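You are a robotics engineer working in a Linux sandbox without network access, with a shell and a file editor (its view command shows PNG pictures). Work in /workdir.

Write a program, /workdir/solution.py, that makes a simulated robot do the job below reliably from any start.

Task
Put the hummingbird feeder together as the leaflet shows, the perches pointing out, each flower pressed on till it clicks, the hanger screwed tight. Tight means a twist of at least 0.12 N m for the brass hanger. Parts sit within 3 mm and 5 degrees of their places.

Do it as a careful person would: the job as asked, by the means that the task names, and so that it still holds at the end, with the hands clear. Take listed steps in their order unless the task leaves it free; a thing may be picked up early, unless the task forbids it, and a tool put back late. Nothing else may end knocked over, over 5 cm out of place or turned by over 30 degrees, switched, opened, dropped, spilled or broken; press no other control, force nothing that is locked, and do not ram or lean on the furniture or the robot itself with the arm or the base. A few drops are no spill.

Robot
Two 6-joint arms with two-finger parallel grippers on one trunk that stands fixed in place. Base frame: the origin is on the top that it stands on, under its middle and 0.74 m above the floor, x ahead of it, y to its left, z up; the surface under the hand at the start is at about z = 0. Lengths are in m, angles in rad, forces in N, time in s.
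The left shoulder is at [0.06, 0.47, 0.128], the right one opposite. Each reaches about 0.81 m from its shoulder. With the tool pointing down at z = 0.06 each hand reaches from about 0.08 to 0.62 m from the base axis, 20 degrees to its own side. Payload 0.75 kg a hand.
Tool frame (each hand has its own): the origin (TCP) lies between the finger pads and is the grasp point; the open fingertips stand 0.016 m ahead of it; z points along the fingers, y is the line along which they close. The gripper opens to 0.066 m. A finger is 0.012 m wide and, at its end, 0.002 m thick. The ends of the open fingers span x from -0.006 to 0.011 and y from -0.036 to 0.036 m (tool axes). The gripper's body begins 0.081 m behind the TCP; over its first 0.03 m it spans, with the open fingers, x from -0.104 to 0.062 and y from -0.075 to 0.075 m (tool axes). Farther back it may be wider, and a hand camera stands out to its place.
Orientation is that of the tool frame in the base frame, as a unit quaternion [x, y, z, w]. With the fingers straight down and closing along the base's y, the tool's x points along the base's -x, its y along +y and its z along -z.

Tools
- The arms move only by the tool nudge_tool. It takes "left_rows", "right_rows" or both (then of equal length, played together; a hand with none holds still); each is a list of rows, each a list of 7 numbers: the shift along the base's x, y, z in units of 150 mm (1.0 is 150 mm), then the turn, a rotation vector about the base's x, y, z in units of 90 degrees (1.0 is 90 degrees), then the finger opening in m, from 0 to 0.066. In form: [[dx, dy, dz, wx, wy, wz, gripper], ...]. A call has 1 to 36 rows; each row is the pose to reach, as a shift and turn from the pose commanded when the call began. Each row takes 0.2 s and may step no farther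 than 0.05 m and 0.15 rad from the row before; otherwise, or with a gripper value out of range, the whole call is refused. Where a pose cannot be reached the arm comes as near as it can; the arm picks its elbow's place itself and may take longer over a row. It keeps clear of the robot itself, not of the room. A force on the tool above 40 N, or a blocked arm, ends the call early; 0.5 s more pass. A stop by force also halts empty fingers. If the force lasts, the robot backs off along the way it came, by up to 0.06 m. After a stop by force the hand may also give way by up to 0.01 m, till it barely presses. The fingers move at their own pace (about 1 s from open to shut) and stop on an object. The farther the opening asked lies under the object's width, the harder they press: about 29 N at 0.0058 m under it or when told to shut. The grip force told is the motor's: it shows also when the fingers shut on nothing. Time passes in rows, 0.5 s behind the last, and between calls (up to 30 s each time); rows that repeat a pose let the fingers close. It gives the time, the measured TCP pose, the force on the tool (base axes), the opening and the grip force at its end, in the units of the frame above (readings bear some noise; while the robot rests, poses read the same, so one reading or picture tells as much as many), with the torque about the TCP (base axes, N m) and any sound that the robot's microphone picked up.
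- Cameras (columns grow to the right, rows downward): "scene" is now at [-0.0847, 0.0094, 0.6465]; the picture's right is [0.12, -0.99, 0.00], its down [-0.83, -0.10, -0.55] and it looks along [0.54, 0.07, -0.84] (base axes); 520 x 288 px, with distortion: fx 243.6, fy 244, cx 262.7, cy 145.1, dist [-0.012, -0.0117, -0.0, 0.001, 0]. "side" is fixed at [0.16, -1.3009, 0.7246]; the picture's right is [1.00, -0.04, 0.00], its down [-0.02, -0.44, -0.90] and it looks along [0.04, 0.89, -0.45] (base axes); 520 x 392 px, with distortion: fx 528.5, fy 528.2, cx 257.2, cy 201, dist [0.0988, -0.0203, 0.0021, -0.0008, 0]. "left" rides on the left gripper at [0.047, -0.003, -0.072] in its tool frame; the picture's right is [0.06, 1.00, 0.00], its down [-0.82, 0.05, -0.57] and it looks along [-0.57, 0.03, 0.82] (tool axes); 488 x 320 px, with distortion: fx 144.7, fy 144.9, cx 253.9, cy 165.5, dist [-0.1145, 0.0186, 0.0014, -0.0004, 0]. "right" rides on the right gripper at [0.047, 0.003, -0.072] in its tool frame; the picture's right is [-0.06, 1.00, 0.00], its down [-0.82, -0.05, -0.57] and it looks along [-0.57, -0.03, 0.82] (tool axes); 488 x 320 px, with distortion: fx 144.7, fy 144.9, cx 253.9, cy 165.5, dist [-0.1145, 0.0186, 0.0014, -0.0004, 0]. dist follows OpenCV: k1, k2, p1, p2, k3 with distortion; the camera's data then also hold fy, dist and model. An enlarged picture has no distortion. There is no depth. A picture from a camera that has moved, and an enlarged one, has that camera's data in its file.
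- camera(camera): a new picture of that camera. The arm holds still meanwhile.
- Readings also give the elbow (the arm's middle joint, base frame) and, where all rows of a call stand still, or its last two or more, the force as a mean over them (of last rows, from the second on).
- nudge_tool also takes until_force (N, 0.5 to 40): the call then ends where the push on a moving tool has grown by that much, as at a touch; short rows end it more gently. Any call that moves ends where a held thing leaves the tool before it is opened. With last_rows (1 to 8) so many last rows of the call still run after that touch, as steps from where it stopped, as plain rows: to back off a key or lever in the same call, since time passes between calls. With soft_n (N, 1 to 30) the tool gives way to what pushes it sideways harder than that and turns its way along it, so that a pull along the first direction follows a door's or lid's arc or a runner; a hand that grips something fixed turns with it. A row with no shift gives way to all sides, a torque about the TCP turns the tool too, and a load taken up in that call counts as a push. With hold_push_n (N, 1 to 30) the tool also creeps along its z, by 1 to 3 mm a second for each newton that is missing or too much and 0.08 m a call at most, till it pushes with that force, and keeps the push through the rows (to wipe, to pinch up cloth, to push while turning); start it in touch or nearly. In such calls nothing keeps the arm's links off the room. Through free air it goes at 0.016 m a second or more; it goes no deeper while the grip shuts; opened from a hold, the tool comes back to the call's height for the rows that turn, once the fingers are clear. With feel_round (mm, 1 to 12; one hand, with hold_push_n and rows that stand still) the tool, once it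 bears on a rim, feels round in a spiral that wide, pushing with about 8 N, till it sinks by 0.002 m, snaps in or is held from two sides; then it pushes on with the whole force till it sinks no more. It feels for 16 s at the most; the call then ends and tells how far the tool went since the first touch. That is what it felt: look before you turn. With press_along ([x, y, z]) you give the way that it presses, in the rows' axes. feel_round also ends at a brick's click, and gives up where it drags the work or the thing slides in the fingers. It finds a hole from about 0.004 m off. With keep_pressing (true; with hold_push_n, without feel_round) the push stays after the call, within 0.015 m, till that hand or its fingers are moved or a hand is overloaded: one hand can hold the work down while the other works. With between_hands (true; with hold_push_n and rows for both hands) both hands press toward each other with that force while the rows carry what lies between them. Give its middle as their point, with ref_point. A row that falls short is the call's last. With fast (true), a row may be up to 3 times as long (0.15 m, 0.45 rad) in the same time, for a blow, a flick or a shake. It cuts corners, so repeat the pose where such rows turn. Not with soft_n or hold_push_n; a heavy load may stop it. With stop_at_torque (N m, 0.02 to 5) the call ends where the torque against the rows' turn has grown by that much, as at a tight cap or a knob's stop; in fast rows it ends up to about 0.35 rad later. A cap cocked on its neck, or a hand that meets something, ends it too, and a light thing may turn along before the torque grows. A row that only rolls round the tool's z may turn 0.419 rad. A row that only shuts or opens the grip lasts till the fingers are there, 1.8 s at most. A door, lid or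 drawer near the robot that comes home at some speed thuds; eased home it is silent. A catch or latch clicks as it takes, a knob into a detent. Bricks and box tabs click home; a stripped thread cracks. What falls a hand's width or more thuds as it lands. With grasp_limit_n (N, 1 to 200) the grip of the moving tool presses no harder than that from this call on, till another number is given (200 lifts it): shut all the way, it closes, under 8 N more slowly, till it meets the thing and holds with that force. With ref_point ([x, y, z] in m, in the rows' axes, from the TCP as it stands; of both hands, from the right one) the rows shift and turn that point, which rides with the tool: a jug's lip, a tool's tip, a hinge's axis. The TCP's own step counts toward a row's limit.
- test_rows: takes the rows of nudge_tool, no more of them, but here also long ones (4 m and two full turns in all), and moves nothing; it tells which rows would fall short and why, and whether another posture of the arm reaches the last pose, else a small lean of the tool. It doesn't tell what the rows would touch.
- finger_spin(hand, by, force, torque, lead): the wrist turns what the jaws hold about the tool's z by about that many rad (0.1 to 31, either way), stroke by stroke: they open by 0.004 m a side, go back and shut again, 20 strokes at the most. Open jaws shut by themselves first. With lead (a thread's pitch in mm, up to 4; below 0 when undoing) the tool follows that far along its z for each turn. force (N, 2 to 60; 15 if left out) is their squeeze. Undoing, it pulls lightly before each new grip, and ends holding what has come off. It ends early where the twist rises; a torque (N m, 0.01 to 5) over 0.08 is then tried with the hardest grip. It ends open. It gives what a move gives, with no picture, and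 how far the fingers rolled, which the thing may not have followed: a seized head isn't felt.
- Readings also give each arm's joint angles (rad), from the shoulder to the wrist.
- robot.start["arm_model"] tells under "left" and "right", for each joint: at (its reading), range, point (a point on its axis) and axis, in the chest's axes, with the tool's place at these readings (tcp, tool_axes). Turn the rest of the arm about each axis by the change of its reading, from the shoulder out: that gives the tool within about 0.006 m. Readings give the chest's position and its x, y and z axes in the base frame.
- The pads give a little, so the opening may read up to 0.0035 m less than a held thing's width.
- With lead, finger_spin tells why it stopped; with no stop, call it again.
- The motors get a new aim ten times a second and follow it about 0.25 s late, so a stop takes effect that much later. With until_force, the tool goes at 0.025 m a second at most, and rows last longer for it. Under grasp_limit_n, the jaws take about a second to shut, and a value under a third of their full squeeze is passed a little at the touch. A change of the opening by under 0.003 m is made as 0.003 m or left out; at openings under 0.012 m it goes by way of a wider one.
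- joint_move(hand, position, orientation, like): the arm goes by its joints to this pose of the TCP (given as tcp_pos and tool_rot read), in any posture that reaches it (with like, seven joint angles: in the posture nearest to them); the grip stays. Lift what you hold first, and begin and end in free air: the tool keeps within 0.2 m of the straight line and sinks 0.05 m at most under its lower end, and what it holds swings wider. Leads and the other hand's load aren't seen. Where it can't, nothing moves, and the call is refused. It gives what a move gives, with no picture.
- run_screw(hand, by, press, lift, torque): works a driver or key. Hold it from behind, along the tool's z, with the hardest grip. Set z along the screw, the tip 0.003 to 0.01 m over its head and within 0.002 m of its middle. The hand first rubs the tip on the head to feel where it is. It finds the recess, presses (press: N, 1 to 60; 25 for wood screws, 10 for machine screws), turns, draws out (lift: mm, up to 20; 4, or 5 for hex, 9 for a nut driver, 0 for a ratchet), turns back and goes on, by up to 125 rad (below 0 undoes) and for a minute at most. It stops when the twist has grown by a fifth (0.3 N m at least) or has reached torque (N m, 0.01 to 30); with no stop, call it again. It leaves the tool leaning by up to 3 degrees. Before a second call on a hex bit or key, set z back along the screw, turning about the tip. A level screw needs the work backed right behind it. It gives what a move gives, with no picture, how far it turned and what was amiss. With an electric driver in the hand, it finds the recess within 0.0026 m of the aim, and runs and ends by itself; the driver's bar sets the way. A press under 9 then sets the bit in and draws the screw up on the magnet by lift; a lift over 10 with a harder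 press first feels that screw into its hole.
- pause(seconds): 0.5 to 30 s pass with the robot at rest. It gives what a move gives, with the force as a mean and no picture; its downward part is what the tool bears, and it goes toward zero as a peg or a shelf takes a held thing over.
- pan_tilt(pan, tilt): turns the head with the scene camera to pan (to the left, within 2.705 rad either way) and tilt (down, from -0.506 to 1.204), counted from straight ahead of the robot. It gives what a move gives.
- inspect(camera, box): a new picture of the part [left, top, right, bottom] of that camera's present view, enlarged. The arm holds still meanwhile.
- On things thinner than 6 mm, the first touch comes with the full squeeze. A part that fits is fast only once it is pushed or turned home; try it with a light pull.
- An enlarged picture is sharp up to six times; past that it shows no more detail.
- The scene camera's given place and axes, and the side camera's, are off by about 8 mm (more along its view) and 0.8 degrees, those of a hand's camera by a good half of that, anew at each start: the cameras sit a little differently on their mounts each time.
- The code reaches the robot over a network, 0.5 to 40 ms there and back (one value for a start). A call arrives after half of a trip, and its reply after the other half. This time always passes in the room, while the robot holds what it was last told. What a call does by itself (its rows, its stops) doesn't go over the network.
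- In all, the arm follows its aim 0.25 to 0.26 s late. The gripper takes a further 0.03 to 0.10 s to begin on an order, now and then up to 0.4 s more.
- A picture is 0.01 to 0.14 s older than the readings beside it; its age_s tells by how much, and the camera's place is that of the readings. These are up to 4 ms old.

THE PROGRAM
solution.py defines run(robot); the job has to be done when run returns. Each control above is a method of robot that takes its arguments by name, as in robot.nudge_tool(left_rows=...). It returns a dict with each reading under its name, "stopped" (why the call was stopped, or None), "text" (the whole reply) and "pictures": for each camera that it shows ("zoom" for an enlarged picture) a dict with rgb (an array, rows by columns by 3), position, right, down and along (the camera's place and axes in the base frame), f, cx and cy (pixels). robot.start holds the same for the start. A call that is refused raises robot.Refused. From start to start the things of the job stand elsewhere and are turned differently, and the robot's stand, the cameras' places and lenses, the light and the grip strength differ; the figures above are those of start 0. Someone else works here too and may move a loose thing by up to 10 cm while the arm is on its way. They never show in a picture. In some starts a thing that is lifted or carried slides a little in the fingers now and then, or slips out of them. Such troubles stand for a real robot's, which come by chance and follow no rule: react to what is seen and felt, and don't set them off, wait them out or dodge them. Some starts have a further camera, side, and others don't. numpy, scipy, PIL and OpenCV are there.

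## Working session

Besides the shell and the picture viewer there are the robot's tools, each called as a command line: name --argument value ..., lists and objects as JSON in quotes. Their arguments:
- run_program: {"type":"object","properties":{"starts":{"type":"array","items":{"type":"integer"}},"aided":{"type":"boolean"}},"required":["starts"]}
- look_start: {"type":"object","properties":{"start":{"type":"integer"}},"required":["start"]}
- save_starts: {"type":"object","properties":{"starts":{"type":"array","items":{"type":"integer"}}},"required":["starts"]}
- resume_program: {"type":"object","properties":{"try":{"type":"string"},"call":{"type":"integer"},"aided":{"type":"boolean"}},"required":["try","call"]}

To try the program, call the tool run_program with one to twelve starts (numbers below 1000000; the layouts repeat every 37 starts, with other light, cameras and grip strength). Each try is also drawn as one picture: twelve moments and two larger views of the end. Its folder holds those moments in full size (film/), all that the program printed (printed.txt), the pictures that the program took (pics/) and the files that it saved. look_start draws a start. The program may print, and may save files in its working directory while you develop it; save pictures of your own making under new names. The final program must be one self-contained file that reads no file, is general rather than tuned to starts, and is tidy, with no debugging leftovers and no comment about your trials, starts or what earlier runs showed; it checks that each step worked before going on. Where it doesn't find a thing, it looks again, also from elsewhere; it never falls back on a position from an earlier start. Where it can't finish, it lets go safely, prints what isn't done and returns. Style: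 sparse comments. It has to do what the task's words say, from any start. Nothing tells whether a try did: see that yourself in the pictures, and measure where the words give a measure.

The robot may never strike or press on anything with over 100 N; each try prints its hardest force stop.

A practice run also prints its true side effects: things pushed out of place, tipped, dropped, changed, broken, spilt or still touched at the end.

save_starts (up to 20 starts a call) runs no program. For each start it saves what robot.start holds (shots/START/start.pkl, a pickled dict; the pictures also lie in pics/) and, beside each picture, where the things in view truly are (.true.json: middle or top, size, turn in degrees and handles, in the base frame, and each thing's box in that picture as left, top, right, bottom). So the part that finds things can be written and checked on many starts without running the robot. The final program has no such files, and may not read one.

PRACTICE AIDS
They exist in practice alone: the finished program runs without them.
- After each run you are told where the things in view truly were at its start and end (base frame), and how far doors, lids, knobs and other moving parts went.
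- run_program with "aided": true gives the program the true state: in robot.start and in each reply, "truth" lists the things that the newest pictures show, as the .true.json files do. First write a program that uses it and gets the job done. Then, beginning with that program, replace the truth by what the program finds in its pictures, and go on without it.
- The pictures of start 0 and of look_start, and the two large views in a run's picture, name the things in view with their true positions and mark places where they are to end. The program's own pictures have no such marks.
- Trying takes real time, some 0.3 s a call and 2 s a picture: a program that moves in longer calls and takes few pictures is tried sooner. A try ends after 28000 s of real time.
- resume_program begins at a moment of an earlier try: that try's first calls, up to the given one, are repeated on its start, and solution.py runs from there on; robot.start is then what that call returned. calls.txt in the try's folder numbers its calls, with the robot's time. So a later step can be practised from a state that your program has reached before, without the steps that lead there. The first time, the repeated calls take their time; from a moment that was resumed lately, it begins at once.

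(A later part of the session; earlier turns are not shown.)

```bash
cd /workdir && cat src/i_plan.py src/z_run.py; cat tools/dev.py scratch/full.py; cat tools/rep.sh tools/dbg.py tools/b.sh
```

```text
class Grasp:
    """A part between the jaws. H is its pose in the tool's axes; `skew` is what the closing jaws will turn away."""

    def __init__(self, kind, hold, H, skew=np.eye(4)):
        self.kind, self.hold, self.H, self.skew = kind, hold, H, skew
        self.point = apply(inv(H), hold.pads)
        self.opening = min(66, round(hold.width + 12))

    def tool(self, W):
        return W @ inv(self.H) @ self.skew

    def stand_off(self):
        """How far back the fingers are well clear of the part."""
        return max(45, 28 - apply(self.H, self.kind.points)[:, 2].min())


@functools.lru_cache(None)
def grips(kind):
    """Tool poses, in a part's axes, in which the hand meets it only at a hold, each with a penalty."""
    found = []
    for hold in kind.holds:
        for side, pitch in itertools.product(hold.sides, range(-168, 181, 12)):
            G = downward(hold.point, side * DEG, pitch * DEG) @ pose(-hold.pads)
            if gripper(hold.width + 2).distance(apply(inv(G), kind.points)) > -0.1:
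                found.append((hold, G, hold.sides[side] + abs(pitch) / 30))
    return found


@functools.lru_cache(None)
def probes(gap):
    """Points on the ends of the fingers, and on the rest of the hand."""
    P = gripper(gap).points()
    return P[P[:, 2] > -12][::2], P[(P[:, 2] < -25) & (P[:, 2] > -140)][::9]


def body_cost(arm, top, T, gap):
    """How near the hand comes to the things on the table, to the leaflet behind them and to the robot."""
    P = apply(T, probes(gap)[1])
    clearance = arm.clearance(T, gap)
    if P[:, 2].min() < 6 or clearance < -4:
        return np.inf
    things = np.clip(sample(top.heights, top.pixels(P)[None])[0] + 10 - P[:, 2], 0, 30).max() / 6
    leaflet = max(0, (P[:, 0] - 0.5 * P[:, 2]).max() - 455) / 15
    return things + leaflet + 2.5 * ramp(clearance, 20, -4)


class Surroundings:
    """The heights of what a picture shows round a part."""

    def __init__(self, pic, kind, W):
        floor = kind.lowest(W)
        self.pic, self.table = pic, floor if floor < 5 else floor - 10 if floor < 15 else 0
        grid = np.stack(np.meshgrid(np.arange(0, pic.width, 2), np.arange(0, pic.height, 2)), -1)
        far = pic.depth(pic.ground(grid, 0), pic.hidden + [(kind.model, W)], 1.8).reshape(grid.shape[:2])
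        other = cv2.resize(np.isinf(far).astype(np.float32), (pic.width, pic.height))
        self.heights = self.table + np.maximum(10 * tint(pic, "wood"), 32 * ramp(clutter(pic), 0.3, 0.7)) * other

    def cost(self, T, grasp):
        P = apply(T, np.vstack([probes(gap)[0] for gap in (grasp.opening, grasp.opening - 9)]))
        sunk = np.clip(sample(self.heights, self.pic.pixels(P)[None])[0] + 1 - P[:, 2], 0, 8)
        return np.sort(sunk)[-16:].mean() / 2.5


def ranked_grasps(arm, top, pic, kind, W):
    """All ways to grip a part where it lies: their costs, their numbers among its grips, and the grasps."""
    around, level = Surroundings(pic, kind, W), bearing(W[:3, :3].T @ Z)
    spins, skews = level + np.arange(24) * 15 * DEG, [(0, 0)]
    if kind is PERCH:
        spins, skews = [0], list(itertools.product((0, -13, 13), (0, -20, 20)))
    elif kind is FLOWER:
        spins = np.r_[spins, (18 + 36 * np.arange(10)) * DEG]
    found = []
    for (number, (hold, G, cost)), spin, skew in itertools.product(enumerate(grips(kind)), spins, skews):
        H = inv(turn(Z * spin) @ G)
        askew = swung(np.eye(4), np.array([skew[0], 0, skew[1]]) * DEG, hold.pads)
        T = W @ inv(H) @ askew
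        tilt, roll = angle(T[:3, 2], -Z), abs(T[2, 1])
        short = max(0, around.table + 1.2 - apply(T, corners(round(hold.width)))[:, 2].min()) if tilt < 1 else np.inf
        if short > 0.7 * hold.depth:
            continue
        grasp = Grasp(kind, hold, pose(Z * short / np.cos(tilt)) @ H, askew)
        T = grasp.tool(W)
        cost += tilt / 1.5 + 2 * roll + short / 3 + norm(np.array(skew)) / 16
        cost += abs(wrap(camera_side(T) - camera_side(arm.tool))) / 8
        if kind is FLOWER:
            cost += abs(wrap(spin / DEG - 18, 36)) / 36
        found.append((cost + around.cost(T, grasp) + body_cost(arm, top, T, grasp.opening), number, grasp))
    return sorted((entry for entry in found if np.isfinite(entry[0])), key=lambda entry: entry[0])


def placement(arm, grasp, basin, seats, solid, slack):
    """The best pose on a free seat, in the basin's axes, for a part in this grasp, or None.

    `slack` is the reach to be kept in hand; below 9 the other margins shrink with it."""
    kind, options, margin = grasp.kind, [], min(slack, 9) / 3
    if kind is HANGER and angle(grasp.H[:3, 2], -Z) > 28 * DEG:
        return None
    for seat, k in itertools.product(seats, range(kind.spins)):
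        goal = seat @ turn(Z * 2 * np.pi * k / kind.spins)
        T = basin @ goal @ inv(grasp.H)
        if angle(T[:3, 2], -Z) > 58 * DEG or apply(T, corners(grasp.opening))[:, 2].min() < margin + 1:
            continue
        cost = abs(wrap(camera_side(T) - camera_side(arm.tool))) / 6 + norm(flat(T[:3, 3]) - arm.shoulder) / 150
        options.append((cost - 0.6 * heading(camera_side(T)) @ unit(flat(basin[:3, 3] - T[:3, 3]) + 20 * Z), goal, T))
    best = (np.inf, None)
    for cost, goal, T in sorted(options, key=lambda option: option[0]):
        if cost < best[0]:
            P = apply(inv(T), solid)
            tips, body = (gripper(round(grasp.hold.width + 3)).distance(P[(P[:, 2] > -12) == end]) for end in (True, False))
            cost += ramp(body, 12, 3) * 2 + arm.strain(raised(T, kind.clear), slack)
            fits = cost < best[0] and tips > margin - 3 and body > margin
            if fits and arm.admits(raised(T, kind.clear), T, spare=3 * margin - 2):
                best = (cost, goal)
    return best[1]


def free_spot(arm, top, basin):
    """A level, empty place where this arm works at ease."""
    wood = tint(top, "wood") > 0.5
    taken = cv2.morphologyEx((clutter(top) > 0.5).astype(np.uint8), cv2.MORPH_OPEN, top.ring(0, 2)) > 0
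    wood = cv2.medianBlur(wood.astype(np.uint8), 9) > 0
    room = np.minimum(np.minimum(np.maximum(top.distances(wood), top.distances(~wood)), 55) + 25, top.distances(taken))
    P = flat(top.P)
    for middle in top.spots(GASKET, 1):
        room = np.minimum(room, norm(P - flat(middle)) - 70)
    room = np.min([room, norm(P - flat(basin[:3, 3])) - 135, norm(P) - 150, 450 - P[..., 0], P[..., 0] - 120,
                   480 - np.abs(P[..., 1])], 0)
    room -= np.maximum(np.abs(norm(P - arm.shoulder) - 330) - 50, 0) / 3
    best = np.unravel_index(room.argmax(), room.shape)
    return P[best] + Z * 10 * wood[best]


def set_down_pose(arm, top, grasp, spot, solid, upright):
    """A tool pose that puts the part down at a spot, upright or on its side with its top toward the arm. Or None."""
    kind, options = grasp.kind, []
    wanted = 0 if upright else 99 if kind is HANGER else 80
    for degrees in range(-48, 57):
        T = downward((0, 0, 0), 0, degrees * DEG)
        T = pose(flat(spot - apply(T @ grasp.H, kind.mark)) + Z * (spot[2] - kind.lowest(T @ grasp.H))) @ T
        lean, P = angle((T @ grasp.H)[:3, 2], Z) / DEG, apply(T, corners(grasp.opening))
        if P[:, 2].min() > spot[2] + 0.5 and P[corners(grasp.opening)[:, 2] < -30, 2].min() > spot[2] + 5:
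            options.append((abs(lean - wanted), T))
    off, T = min(options, key=lambda option: option[0], default=(np.inf, None))
    if off > (4 if upright and kind is GUARD else 11):
        return None

    def awkward(T):
        turning = abs(wrap(camera_side(T) - camera_side(arm.tool))) / 6
        facing = camera_side(T) if upright else bearing((T @ grasp.H)[:, 2])
        astray = abs(wrap(facing - bearing(arm.shoulder - spot))) * (0.25 if upright else 2)
        return body_cost(arm, top, T, grasp.opening) + arm.strain(raised(T, 60)) + turning + astray

    for T in sorted((swung(T, Z * k * 20 * DEG, spot) for k in range(18)), key=awkward)[:6]:
        if gripper(grasp.opening).distance(apply(inv(T), solid)) > 12 and arm.admits(raised(T, 60), T):
            return T


def basin_site(arms, top, seen, bare):
    """A better place for the basin, now at `seen`, with room for its perches and in easy reach of both arms. Or None."""
    beside = norm(flat(top.P - seen[:3, 3]))
    shade = 0 if bare else tint(top, "dark") * (beside < 125)
    taken = (np.maximum(clutter(top), tint(top, "wood")) - shade) * (beside > 62) > 0.5
    room = top.distances(cv2.morphologyEx(taken.astype(np.uint8), cv2.MORPH_OPEN, top.ring(0, 3)) > 0)
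    limb = [(0, 0), (35, 0), (30, 30), (62, 0), (50, 50), (68, 25), (68, -25), (85, 20), (85, -20), (100, 0),
            (114, 0), (114, 24), (114, -24)]
    footprint = np.vstack([apply(T, [(x, y, 0) for x, y in limb]) for T in QUARTERS])

    def crowded(W):
        gaps = sample(room, top.pixels(apply(W, footprint))[None])[0]
        return 3 * ramp(gaps.min(), 22, 4) + (gaps < 4).sum() + 2 * ramp(gaps, 40, 10).mean()

    def awkward(W):
        p = flat(W[:3, 3])
        far = sum(max(0, norm(p - arm.shoulder) - easy) / 35 for arm, easy in zip(arms, (465, 505)))
        wrist = ramp(abs(wrap(bearing(W[:, 0]) - bearing(arms[0].shoulder - p), np.pi / 2)), 25 * DEG, 12 * DEG)
        post = ramp(min(norm(flat(apply(W @ T, 185 * X))) for T in QUARTERS), 125, 70)
        return far + (wrist + 2 * post) * bare

    yaws = bearing(seen[:, 0]) + np.arange(-45, 46, 7.5) * DEG
    best = min((pose([x, y, 0], rot(Z * yaw)) for x in range(180, 350, 10) for y in range(-70, 150, 10) for yaw in yaws),
               key=lambda W: crowded(W) + awkward(W) + difference(seen, W) ** 2 @ [1e-5, 1e-5, 0, 0, 0, 0.1])
    return best if crowded(best) + awkward(best) < crowded(seen) * bare + awkward(seen) - 0.6 else None
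def run(robot):
    job = Job(robot)
    try:
        job.prepare()
        job.assemble()
        job.review(job.arms[0], PERCH)
        job.assemble()
    except job.mishaps as trouble:
        print("Giving up:", trouble)
    job.finish()
import pickle, time, os, glob, io, sys, traceback
np.set_printoptions(precision=1,suppress=True,linewidth=200)
exec(open('/workdir/tools/draw.py').read())
class Spy:
    def __init__(s,robot): s.r=robot; s.start=robot.start; s.Refused=robot.Refused; s.n=0; s.t=robot.start['t']; s.last=robot.start; s.truth={}; s.tests=0
    def __getattr__(s,k):
        f=getattr(s.r,k)
        def call(**kw):
            r=f(**kw); s.n+=1
            if 't' in r: s.t=r['t']; s.last=r
            if 'truth' in r and k in('inspect','camera'): s.truth=r['truth']
            for t in (r.get('truth') or {}).get('things',[]) if isinstance(r.get('truth'),dict) else r.get('truth') or []:
                if 'hanger' in t['name'] and t['centre'][2]>0.1 and k=='inspect': log('   HANGER',t['centre'],t['foot_top_z'],t['yaw'],t['tilt'])
            if k=='test_rows': s.tests+=1; return r
            for line in r['text'].split('\n'):
                if line.strip() and 'stops so far' not in line and k not in('inspect','camera') and not re.match(r'(left|right)_(tcp|tool|contact|torque|finger|joint|elbow|mean)|t:|chest|head|picture|zoom|scene|truth|(left|right) joints allow',line): log('   >>',k,line[:400])
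            return r
        return call
_print=print
def print(*a,**k):
    _print(*a,file=open('log.txt','a'))
    if re.search('Trying|No |RESULT|Not done|Done|Giving',' '.join(map(str,a))): _print(' '.join(map(str,a))[:150],flush=True)
def log(*a): print('[%4d %5.0f]'%(SPY.n,SPY.t),*a)
class _P(pickle.Pickler):
    def persistent_id(s,o):
        if isinstance(o,Spy): return 'robot'
        if o is getattr(SPY,'Refused',0): return 'Refused'
        if isinstance(o,Kind): return [k for k,v in globals().items() if v is o][0]
        if isinstance(o,type) and o.__name__ in globals() and globals()[o.__name__] is o and o.__module__==Spy.__module__: return o.__name__
class _U(pickle.Unpickler):
    def persistent_load(s,k): return SPY if k=='robot' else SPY.Refused if k=='Refused' else globals()[k]
def dump(name,*things):
    os.makedirs('dbg',exist_ok=True); _P(open('dbg/'+name+'.pkl','wb')).dump(things)
def checkpoint(state,name):
    os.makedirs('/workdir/scratch/ck',exist_ok=True)
    r=SPY.pause(seconds=0.5)
    _P(open('/workdir/scratch/ck/%.1f_%s.pkl'%(SPY.t,'_'.join(map(str,r['left_tcp_pos']))),'wb')).dump((state,name,SPY.n))
    log('CHECKPOINT',name,'call',SPY.n,'t',SPY.t)
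def restore():
    if SPY.start['t']==0: return None,None
    key=np.r_[SPY.t/100,SPY.start['left_tcp_pos']]
    def far(f):
        v=np.array(list(map(float,os.path.basename(f)[:-4].split('_')))); v[0]/=100
        return np.linalg.norm(v-key)
    f=min(glob.glob('/workdir/scratch/ck/*.pkl'),key=far); print('restore',f,far(f))
    state,name,SPY.n=_U(open(f,'rb')).load()
    state.__dict__.setdefault('asides',0)
    for arm in state.arms: arm.note(SPY.start); arm.command_present_pose()
    return state,name
NSHOW=[0]
def show(pic,tag,*fits):
    os.makedirs('dbg',exist_ok=True); im=pic.rgb.copy()
    for model,W in fits:
        try: draw(pic,model,W,1,im)
        except Exception: pass
    NSHOW[0]+=1; Image.fromarray(im).save('dbg/%03d_%s.jpg'%(NSHOW[0],tag.replace(' ','')),quality=92); return '#%d'%NSHOW[0]
def keep(tag,*things):
    things=list(things)
    for k,p in enumerate(things):
        if isinstance(p,Picture): p=things[k]=copy.copy(p); p.smooth=None; p.tints={}
    dump('%03d_%s'%(NSHOW[0],tag.replace(' ','')),*things)
def fmt(W): return '%s tilt %.0f@%.0f yaw %.0f'%(W[:3,3],angle(W[:3,2],Z)/DEG,bearing(W[:,2])/DEG,bearing(W[:,0])/DEG)
def rel(A,B): return difference(A,B)/np.r_[1,1,1,DEG,DEG,DEG]
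def ffmt(f): return 'score %.2f/%.2f share %.2f'%(f.score,f.inner,f.share)
def after(owner,name):
    def deco(g):
        f=getattr(owner,name) if owner else globals()[name]
        def h(*a,**k):
            t=time.process_time(); r=f(*a,**k); g(r,*a,**k)
            if time.process_time()-t>4 and not owner: log('   slow',name,'%.1f'%(time.process_time()-t))
            return r
        setattr(owner,name,h) if owner else globals().__setitem__(name,h)
    return deco
def spy(robot):
    global SPY
    SPY=Spy(robot); return SPY
def truth_near(p,name):
    T=[t for t in (SPY.truth.get('things',[]) if isinstance(SPY.truth,dict) else SPY.truth) if name in t['name']]
    return min(T,key=lambda t:norm(np.array(t['centre'])*1000-p)) if T else None
@after(None,'identify')
def _(f,pics,kind,guessed):
    t=f and truth_near(apply(f.W,kind.mark),kind.name.split()[-1])
    log('identify',kind.name,*[show(pic,'id_'+kind.name,*([(kind.model,f.W)] if f else [])) for pic in pics],*((ffmt(f),fmt(f.W)) if f else ('NONE',)),*(('TRUE',np.array(t['centre'])*1000,t['foot_top_z'],t['tilt']) if t else ())); keep('id',*pics,kind,GUESS[0],t)
GUESS=[None]
@after(None,'guesses')
def _(g,pic,kind,at,floors):
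    GUESS[0]=(at,floors)
    if not g: log('no guess',kind.name,at[:2],show(pic,'no_'+kind.name)); keep('no',pic,kind,at,floors)
@after(Arm,'send')
def _(r,arm,aims,**k):
    if r: log('   SHORT',r[:20],'wanted',np.array(aims[-1])*100,'q',arm.q*100,'slack',round(min(arm.chain.slack(q) for q in aims)))
@after(None,'follow_part')
def _(f,pic,kind,W):
    log('  follow',kind.name,show(pic,'fo_'+kind.name,(kind.model,f.W)),ffmt(f),rel(W,f.W)); keep('fo',pic,kind,W)
@after(None,'fit_load')
def _(f,pic,load):
    d=twist(load.H,inv(pic.tool)@f.W)
    log('  held',show(pic,'held_'+load.kind.name,(f.model,f.W)),ffmt(f),'hold moved',apply(inv(pic.tool)@f.W,load.point)-apply(load.H,load.point),d[3:]/DEG); keep('held',pic,load)
@after(Job,'fit_feeder')
def _(f,job,pic,at=None):
    log('  feeder',show(pic,'feeder',(f.model,f.W)),ffmt(f),fmt(f.W) if job.basin is None or at is not None else rel(job.basin,f.W)); keep('feeder',pic,job.basin,job.placed,at)
@after(None,'sight_basin')
def _(f,pic,basin,sure): show(pic,'cal',(f.model,f.W)); f.score<0.75 and log('  cal view',NSHOW,ffmt(f))
@after(None,'solve_offsets')
def _(r,arm,sights,guess): arm.dev=r[1]
@after(None,'calibrate')
def _(B,arm,guess): log('calibrated',arm.hand,arm.offsets/DEG,fmt(B),'misfits',arm.dev,'mount',rel(arm.told_mount,arm.mount))
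@after(Job,'survey')
def _(r,job):
    os.makedirs('dbg',exist_ok=True); NSHOW[0]+=1; Image.fromarray(job.top.smooth[::-1,::-1].astype(np.uint8)).save('dbg/%03d_top.jpg'%NSHOW[0],quality=92); keep('top',*job.pics,job.seen); log('survey #%d'%NSHOW[0])
@after(Job,'choose')
def _(r,job,arm,kind,fit,aims):
    g=r[0]; T=g.tool(fit.W); log('  grasp',arm.hand,getattr(r[1],'__name__','lay'),'width',g.hold.width,'pitch %.0f tilt %.0f side %.0f skew'%(angle(g.H[:3,2],-Z)/DEG,angle(T[:3,2],-Z)/DEG,camera_side(T)/DEG),rotvec(g.skew)/DEG,'tests',SPY.tests)
@after(Job,'pick')
def _(r,job,arm,grasp,W): log('  picked gap',arm.gap,'force',arm.reply[arm.hand+'_finger_force'])
@after(Job,'vantage')
def _(V,job,arm,T): log('  vantage',(V[:3,3]-T[:3,3]),'tilt %.0f side %.0f'%(angle(T[:3,2],-Z)/DEG,camera_side(T)/DEG),'at',T[:3,3])
@after(Job,'touch_down')
def _(W,job,arm,T): log('  set down',fmt(W))
@after(None,'basin_site')
def _(W,arms,top,seen,bare): log('site',fmt(seen),'->',W is not None and fmt(W))
TRACK=[None]
@after(Arm,'follow')
def _(r,arm,path,free=True):
    if TRACK[0] is not None: TRACK[1].append('%s%s'%('' if free else '!',-arm.miss(TRACK[0]))+('' if free else 'F%.0f'%arm.force[2]))
@after(Arm,'feel')
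def _(r,arm): TRACK[1].append('FELT%s gap %.1f'%(-arm.miss(TRACK[0]),arm.gap))
def tracked(name,pos):
    f=getattr(Job,name)
    def h(job,*a,**k):
        TRACK[:]=[a[pos],[]]
        try: r=f(job,*a,**k); return r
        finally: log('  '+name,' '.join(TRACK[1])); TRACK[:]=[None]
    setattr(Job,name,h)
tracked('lower',1); tracked('seat',1)
@after(Job,'press_flower')
def _(r,job,arm,goal): log('  pressed',r)
@after(Arm,'press')
def _(r,arm,force): TRACK[0] is None and log('   press',force,arm.tool[:3,3],arm.force)
def side_shot(P,r,tag,cam='side'):
    if cam in SPY.start['pictures']:
        lens=Picture(SPY.start['pictures'][cam]); pic=enlarged(SPY,cam,lens,lens.pixels(ball(np.array(P),r))); return show(pic,tag)
LIMIT=[12]
_recover=Job.recover
def recover(job):
    e=sys.exc_info()[1]
    if e is not None and not isinstance(e,Trouble): print('RESULT exception',repr(e)); print(traceback.format_exc())
    if job.troubles>LIMIT[0]: raise SystemExit('too many troubles')
    _recover(job)
Job.recover=recover
@after(Job,'confirm')
def _(r,job,kind,arm=None):
    log('  confirm',kind.name,r,'real %.0f'%(time.time()-T0)); job.troubles+=not r
    if job.troubles>LIMIT[0]: raise SystemExit('too many troubles')
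T0=time.time()
def judge(job):
    uv=job.eye.pixels(apply(job.basin,[[0,0,150]]))[0]; r=SPY.inspect(camera='scene',box=[int(uv[0]-20),int(uv[1]-22),int(uv[0]+20),int(uv[1])])
    r=SPY.camera(camera='scene'); T=r.get('truth')
    if not T: return
    T=T['things'] if isinstance(T,dict) else T
    b=[t for t in T if 'nectar' in t['name']][0]
    for t in T:
        d=(np.array(t['centre'])-b['centre'])*1000
        if norm(flat(d))<130: log('TRUTH',t['name'],'r %.1f at %.1f z %.0f'%(norm(flat(d)),wrap(bearing(d)-(b['yaw']+45)*DEG,np.pi/2)/DEG,t['centre'][2]*1000),t['foot_top_z'],'yaw',wrap(t['yaw']-b['yaw']-45,90),'tilt',t['tilt'])

ROLLS=[]
@after(Arm,'roll')
def _(r,arm,to,push): ROLLS.append('%.0f/%.0f'%(r*100,arm.force[2])); print('roll %.2f tq'%to,np.array(arm.reply[arm.hand+'_torque'])*100,'F',arm.force,'tips',apply(arm.tool,[0,0,TIPS[2]]),'gap %.1f'%arm.gap,file=open('roll.txt','a')) if 0 else _print('roll %.2f tq'%to,np.array(arm.reply[arm.hand+'_torque'])*100,'F',arm.force,'tips',apply(arm.tool,[0,0,TIPS[2]]),'gap %.1f'%arm.gap,file=open('roll.txt','a'))
@after(Job,'unhand')
def _(r,job,arm,opening):
    if abs(arm.gap-arm.opening)>1.2: log('  GAP',arm.gap,arm.opening)
    if ROLLS: log('  stroke',' '.join(ROLLS),'tips',apply(inv(job.basin),apply(arm.tool,[0,0,TIPS[2]]))); ROLLS.clear()
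_fit=Job.fit_one
def fit_one(job):
    k=job.missing()[0]; _fit(job)
    if not job.free_seats(k): job.use(None); checkpoint(job,k.name)
Job.fit_one=fit_one
def run(robot):
    robot=spy(robot); job,name=restore()
    try:
        if job is None:
            job=Job(robot); job.prepare(); job.use(None); checkpoint(job,"prepared")
        else: job.troubles=0
        job.assemble()
        job.review(job.arms[0], PERCH)
        job.assemble()
    except job.mishaps as trouble:
        print("Giving up:", trouble); print(traceback.format_exc())
    job.finish(); judge(job); side_shot(apply(job.basin,60*Z),130,'end','scene'); print('RESULT real %.0f s'%(time.time()-T0))
for d in /workdir/runs/$1*; do echo "== $(basename $d)"; grep -E "Trying|No |Giving|SHORT|stopped in|FELT|is off|exception|thud|crack|stroke|HANGER|slip|left the|slid" $d/log.txt | grep -v "it sank and bears" | sed -E 's/lower .* (![^!]*FELT)/lower .. \1/' | cut -c1-${2:-230}; done
import sys,glob
from PIL import Image, ImageDraw
run=sys.argv[1]; a,b=(int(v) for v in sys.argv[2].split('-')); cols=int(sys.argv[3]) if len(sys.argv)>3 else 4; scale=float(sys.argv[4]) if len(sys.argv)>4 else 0.8
fs=[f for f in sorted(glob.glob(f'/workdir/runs/{run}*/dbg/*.jpg')) if a<=int(f.split('/')[-1][:3])<=b and (len(sys.argv)<6 or sys.argv[5] in f)]
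w,h=int(490*scale),int(322*scale)
M=Image.new('RGB',(w*cols,h*((len(fs)+cols-1)//cols))); d=ImageDraw.Draw(M)
for k,f in enumerate(fs):
    i=Image.open(f); s=min(w/i.width,h/i.height); M.paste(i.resize((int(i.width*s),int(i.height*s)),Image.LANCZOS),((k%cols)*w,(k//cols)*h)); d.text(((k%cols)*w+2,(k//cols)*h+2),f.split('/')[-1][:-4],fill=(255,0,255))
M.save('/workdir/scratch/a.png'); print(len(fs))
cd /workdir && python3 tools/build.py src/[a-y]_*.py tools/dev.py "$@" && python3 -m py_compile solution.py && date
```

```bash
cd /workdir && cat src/g_sight.py src/b_chain.py; ls runs | tail -12
```

```text
TABLE = ((20, -500), (510, 520))
# The ring in which a part's colour should show, and the one in which it should not.
BLOTS = {BASIN: (0, 64, 99, 101), COVER: (0, 68, 85, 95), GASKET: (61, 72, 42, 52), MOAT: (0, 22, 45, 55),
         FLOWER: (0, 15, 45, 55), PERCH: (0, 9, 45, 55), GUARD: (0, 7, 17, 23), HANGER: (0, 10, 45, 55)}


class TopView:
    """Pictures redrawn as if seen from straight above, at the height of the parts."""

    STEP = 1.5

    def __init__(self, pics, low, high, z=15.0):
        self.low = np.array(low[:2], float)
        grid = np.meshgrid(*(np.arange(a, b, self.STEP) for a, b in zip(low[:2], high[:2])), indexing="ij")
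        self.P = np.stack([*grid, np.full(grid[0].shape, z)], -1)
        self.smooth, self.tints = np.full(self.P.shape, (115, 130, 120), np.float32), {}
        P = self.P.reshape(-1, 3)
        for pic in pics:
            uv = pic.pixels(P)
            seen = pic.shows(uv, 1)
            seen[seen] = np.isinf(pic.depth(P[seen], pic.hidden, 3.5))
            seen = seen.reshape(grid[0].shape)
            self.smooth[seen] = sample(pic.smooth, uv.reshape(*seen.shape, 2))[seen]

    def pixels(self, P):
        return ((P[..., :2] - self.low) / self.STEP)[..., ::-1]

    def ring(self, inner, outer):
        s = np.arange(-int(outer / self.STEP), int(outer / self.STEP) + 1) * self.STEP
        r = np.hypot(*np.meshgrid(s, s))
        return ((r >= inner) & (r <= outer)).astype(np.uint8)

    def mean(self, image, inner, outer):
        ring = self.ring(inner, outer)
        return cv2.filter2D(image, -1, ring / ring.sum(), borderType=cv2.BORDER_REPLICATE)

    def heights(self):
        things = cv2.morphologyEx(ramp(clutter(self), 0.3, 0.7), cv2.MORPH_OPEN, self.ring(0, 2))
        return cv2.dilate(np.maximum(10 * tint(self, "wood"), 36 * things), self.ring(0, 14))

    def distances(self, taken):
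        return np.minimum(cv2.distanceTransform((~taken).astype(np.uint8), cv2.DIST_L2, 5), 1e3) * self.STEP

    def spots(self, kind, count=8):
        """Where a part of this kind may be, the likeliest place first."""
        own, sizes = tint(self, kind.colour), BLOTS[kind]
        if sizes[1] < 30:
            large = self.distances(own < 0.4) > sizes[1] + 13
            own = own * (self.distances(large) > sizes[1] + 22)
        if kind is PERCH:
            own = cv2.morphologyEx(own, cv2.MORPH_CLOSE, self.ring(0, 6))
        outside = cv2.dilate(self.mean(own, 0, 5), self.ring(*sizes[2:])) if kind is BASIN else self.mean(own, *sizes[2:])
        likely = (self.mean(own, *sizes[:2]) - outside) * (self.P[..., 0] < 500 - sizes[1])
        if kind is HANGER:
            loop = self.mean(own, 10, 15) - self.mean(own, 0, 8.5) - self.mean(own, 19, 24)
            likely *= 0.3 + ramp(cv2.dilate(loop, self.ring(44, 62)), 0.2, 0.45)
        for body, radius in (((0, 0, 0), 65), ((60, 470, 0), 100), ((60, -470, 0), 100)):
            likely[norm(flat(self.P) - body) < radius] = 0
        likely, found = likely * (likely >= cv2.dilate(likely, self.ring(0, 10))), []
        while len(found) < count and likely.max() > 0.1:
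            found.append(self.P.reshape(-1, 3)[likely.argmax()])
            likely[norm(self.P - found[-1]) < (42 if kind is PERCH else max(1.7 * sizes[1], 25))] = 0
        return found


def clutter(pic):
    return np.max([tint(pic, name) for name in ("red", "yellow", "brass", "green", "teal", "blue", "dark", "brown")], 0)


def attitudes(kind):
    """The ways a part may lie, each with a handicap for being unlikely and the degrees that it may be off."""
    def all_round(count, tip=0, spin=0, handicap=0.0, period=360, spread=12):
        R = rot(Y * tip * DEG) @ rot(Z * spin * DEG)
        return [(rot(Z * DEG * period * k / count) @ R, handicap, spread) for k in range(count)]

    if kind is PERCH:
        ways = [(0, 0, 0), (20, 0, 0.02), (-22, 0, 0.02), (20, 90, 0.02), (20, -90, 0.02), (-157, 0, 0.06),
                (50, 0, 0.08), (75, 0, 0.08), (-55, 0, 0.08), (-90, 0, 0.08), (70, 90, 0.08), (70, -90, 0.08)]
        return sum((all_round(24, *way) for way in ways), [])
    if kind is FLOWER:
        return (all_round(5, period=72, spread=2) + all_round(5, 180, 0, 0.05, 72, 2) + all_round(20, 77, 0, 0.02)
                + all_round(20, 72, 36, 0.02) + all_round(12, 25, 0, 0.08) + all_round(12, 50, 0, 0.06)
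                + all_round(12, 105, 0, 0.06))
    if kind is GUARD:
        return (all_round(1, spread=2) + all_round(1, 180, 0, 0.05, spread=2) + all_round(20, 78, 0, 0.03)
                + all_round(12, 35, 0, 0.12) + all_round(12, 112, 0, 0.1))
    if kind is HANGER:
        return sum((all_round(36, 98, spin) for spin in (0, 45, 90, 135)), all_round(8, period=180, spread=2))
    if kind is MOAT:
        return all_round(1, spread=4) + all_round(6, 168, 0, 0.08) + all_round(16, 82, 0, 0.08) + all_round(8, 25, 0, 0.06)
    return all_round(1, spread=5) + all_round(8, 22, 0, 0.06)


def by_holes(pic, W):
    """The cover's pose, turned so that its holes lie where it is least red."""
    holes = np.array([46 * heading(k * np.pi / 2) + 4 * heading(j * np.pi / 3) + 9.5 * Z for k in range(4) for j in range(6)])
    turned = [W @ turn(Z * a * DEG) for a in range(-44, 46, 2)]
    return min(turned, key=lambda V: sample(pic.smooth[..., 0] - pic.smooth[..., 1], pic.pixels(apply(V, holes))[None]).sum())


def worth(fit):
    return fit.score + 0.4 * fit.inner


def polish(pics, kind, W, prior, reach=3.0):
    swell = 200 / kind.radius ** 2 if len(pics) > 1 else 0.01
    fit = Fit(pics, kind.model, W, np.clip(reach * pics[0].scale(W[:3, 3]), 6, 18), prior, swell=swell)
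    if kind is COVER:
        W = fit.W = by_holes(pics[0], fit.W)
    return Fit(pics, kind.model, fit.W, 6, prior, W, swell)


def guesses(pic, kind, at, floors):
    """Poses that a part whose bulk shows at a point may have, each with its prior and handicap."""
    trials, uv = [], pic.pixels(at)
    marks = [kind.mark] + {PERCH: [29 * X + 3 * Z], HANGER: [54 * Z]}.get(kind, [])
    for floor, mark, (R, handicap, spread) in itertools.product(floors, marks, attitudes(kind)):
        height = (R @ mark)[2] - kind.lowest(pose(R=R)) + floor
        W, score = slide(pic, kind.model, pose(pic.ground(uv, height)[0] - R @ mark, R), 11 * pic.scale(at))
        trials.append((score - handicap + 0.15 * (spread < 6), handicap, spread, W))
    found, tried = [], []
    for score, handicap, spread, W in sorted(trials, key=lambda trial: -trial[0]):
        if len(tried) == 10 or score < 0.12:
            break
        if sum(angle(W[:3, 2], V[:3, 2]) < 0.4 for V in tried) < 3:
            tried.append(W)
            prior = trust(10, [spread, spread, 12], at=kind.mark)
            fit = polish([pic], kind, W, prior)
            if fit.score > 0.58 and fit.share > 0.4:
                found.append((worth(fit) - handicap, fit.W, prior, handicap))
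    return [guess[1:] for guess in sorted(found, key=lambda guess: -guess[0])[:6]]


def triangulated(pics, kind, W):
    """W, moved along the first picture's line of sight to where the second one shows the part."""
    V = slide(pics[1], kind.model, W, 13 * pics[1].scale(W[:3, 3]))[0]
    a, b = apply(W, kind.mark), apply(V, kind.mark)
    u, v = unit(a - pics[0].place[:3, 3]), unit(b - pics[1].place[:3, 3])
    return pose(u * np.linalg.lstsq(np.column_stack([u, -v]), b - a, rcond=None)[0][0]) @ W


def identify(pics, kind, guessed):
    """The guess that suits two pictures best, fitted to both, or None."""
    fits = []
    for W, prior, handicap in guessed:
        for start in (W, triangulated(pics, kind, W)):
            fit = polish(pics, kind, start, prior)
            if fit.score > 0.66 and kind.lowest(fit.W) > -6:
                fits.append((worth(fit) - handicap, fit))
    return max(fits, key=lambda pair: pair[0])[1] if fits else None


def follow_part(pic, kind, W):
    """A part's fit near a pose that was seen before. Only a wide part shows its height and lean in one picture."""
    height, lean = (8, 8) if kind.wide else (0.5, 1.5)
    prior = trust([10, 10, height], [lean, lean, 12], W[:3, :3].T, kind.mark)
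    slid = slide(pic, kind.model, W, 7 * pic.scale(W[:3, 3]))[0]
    return max((polish([pic], kind, start, prior, 2.0) for start in (W, raised(slid, W[2, 3] - slid[2, 3]))), key=worth)


def follow_basin(pic, model, W):
    """The basin's fit, with what is on it, near a pose that was seen before."""
    def fitted(start, degrees=0):
        prior, start = trust([8, 8, 4], [0.4, 0.4, 5]), start @ turn(Z * degrees * DEG)
        rough = Fit([pic], model, start, np.clip(4 * pic.scale(W[:3, 3]), 8, 18), prior)
        return Fit([pic], model, rough.W, 5, prior, start)

    best = fitted(W)
    if best.score < 0.85:
        slid = slide(pic, model, W, 16 * pic.scale(W[:3, 3]))[0]
        best = max([best] + [fitted(slid, degrees) for degrees in (0, -6, 6)], key=worth)
    return best


def search_basin(pic, model, at, yaw):
    """The basin's fit about a point, however it is turned."""
    starts = [slide(pic, model, pose(flat(at), rot(Z * (yaw + a * DEG))), 25 * pic.scale(at)) for a in range(-40, 46, 5)]
    starts = sorted(starts, key=lambda start: -start[1])[:3]
    return max((follow_basin(pic, model, W) for W, _ in starts), key=worth)


def fit_load(pic, load):
    """The held part's fit. The jaws leave it free only to slide along their faces and to swing about their line."""
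    kind, W = load.kind, pic.tool @ load.H
    line = load.H[:3, :3].T @ Y
    loose = kind is FLOWER
    prior = trust([2, 1 if loose else 0.3, 1.5], [4 if loose else 1, 4, 1 if kind is PERCH else 10],
                  frame(Z, np.cross(line, Z)), load.point)
    reach = np.clip(2.5 * pic.scale(W[:3, 3]), 8, 20)
    best = Fit([pic], kind.model, W, reach, prior)
    if worth(best) < 1.0 and best.score < 0.92:
        moves = [(0, 0, 0, a) for a in (-12, 12, -25, 25, -42, 42)] + [(3, 0, 0, 0), (-3, 0, 0, 0), (0, 0, 3.5, 0)]
        for *shift, degrees in moves:
            start = swung(pose(pic.tool[:3, :3] @ shift) @ W, pic.tool[:3, 1] * degrees * DEG, apply(W, load.point))
            fit = Fit([pic], kind.model, Fit([pic], kind.model, start, reach, prior).W, 8, prior)
            best = fit if worth(fit) > worth(best) + 0.06 and fit.score > best.score - 0.05 else best
    return best
JOINTS = [0, 1, 3, 4, 5, 6]


def read_pose(reply, hand):
    return pose(np.array(reply[hand + "_tcp_pos"]) * 1000,
                Rotation.from_quat(reply[hand + "_tool_rot"]).as_matrix())


def twist(A, B):
    """Shift and turn, in base axes, from pose A to pose B."""
    return np.r_[B[:3, 3] - A[:3, 3], rotvec(B[:3, :3] @ A[:3, :3].T)]


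class Chain:
    """Kinematics of one arm."""

    def __init__(self, start, hand):
        model = start["arm_model"][hand]
        chest = pose(np.array(start["chest position"]) * 1000, np.array(start["chest axes"]).T)
        self.home = np.array(model["at"])[JOINTS]
        self.low, self.high = np.array(model["range"])[JOINTS].T
        self.points = apply(chest, np.array(model["point"])[JOINTS] * 1000)
        self.axes = unit(np.array(model["axis"])[JOINTS] @ chest[:3, :3].T)
        tool = np.array(model["tool_axes"])
        self.tool = chest @ pose(np.array(model["tcp"]) * 1000, frame(tool[2], tool[0]))
        self.span = norm(self.points[2] - self.points[1]) + norm(self.points[4] - self.points[2]) - 13

    def links(self, q):
        T, points, axes = np.eye(4), [], []
        for point, axis, by in zip(self.points, self.axes, q - self.home):
            points.append(apply(T, point))
            axes.append(T[:3, :3] @ axis)
            R = rot(axis * by)
            T = T @ pose(point - R @ point, R)
        return T @ self.tool, np.array(points), np.array(axes)

    def forward(self, q):
        return self.links(q)[0]

    def slack(self, q):
        """How much farther the arm could stretch."""
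        points = self.links(q)[1]
        return self.span - norm(points[4] - points[1])

    def jacobian(self, q):
        T, points, axes = self.links(q)
        return T, np.vstack([np.cross(axes, T[:3, 3] - points).T, axes.T])

    def refine(self, goal, q):
        for _ in range(40):
            T, J = self.jacobian(q)
            e = twist(T, goal)
            if norm(e[:3]) < 0.005 and norm(e[3:]) < 2e-5:
                return q
            W = np.array([1, 1, 1, 200, 200, 200])
            J = J * W[:, None]
            dq = np.linalg.solve(J.T @ J + 4 * np.eye(6), J.T @ (e * W))
            q = q + dq * min(1, 0.4 / np.abs(dq).max())
        return None

    def steps(self, a, b):
        """Joint angles on the way from a to b, none farther from the one before than a row may go."""
        step = twist(self.forward(a), self.forward(b))
        n = int(max(norm(step[:3]) / 45, norm(step[3:]) / 0.135, np.abs(b - a).max() / 0.3)) + 1
        qs = np.linspace(a, b, n + 1)
        return [b] if n == 1 else sum(map(self.steps, qs[:-1], qs[1:]), [])

    def allows(self, q):
        """Whether the joints are off their ends, the wrist is bent and the elbow keeps over the table."""
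        elbow, inside = self.links(q)[1][2], (q > self.low + 0.08).all() and (q < self.high - 0.08).all()
        return inside and q[4] > 0.25 and abs(elbow[1]) < 632 and elbow[0] > -170

    def inverse(self, goal):
        """The elbow-up joint angles for a tool pose, or None if it is out of reach."""
        wrist = apply(goal, apply(inv(self.tool), self.points[4])) - self.points[0]
        was = self.points[4] - self.points[0]
        swing = wrap(bearing(wrist) - bearing(was)) * self.axes[0, 2]
        if norm(wrist + self.points[0] - self.points[1]) > self.span:
            return None
        q = np.array([self.home[0] + swing, 0.2, 1.5, 0, 1.4, 0])
        T, _, axes = self.links(q)
        q[5] = bearing(T[:3, :3].T @ align(goal[:3, 2], T[:3, 2]) @ goal[:3, 0]) * (axes[5] @ T[:3, 2])
        q = self.refine(goal, q)
        if q is None or abs(q[3]) > 1.6:
            return None
        q[5] = wrap(q[5])
        return q if self.allows(q) else None
039_start14
039_start15
039_start16
039_start9
040_start17
040_start18
040_start19
040_start37
040_start46
040_start47
040_start49
040_start50
```

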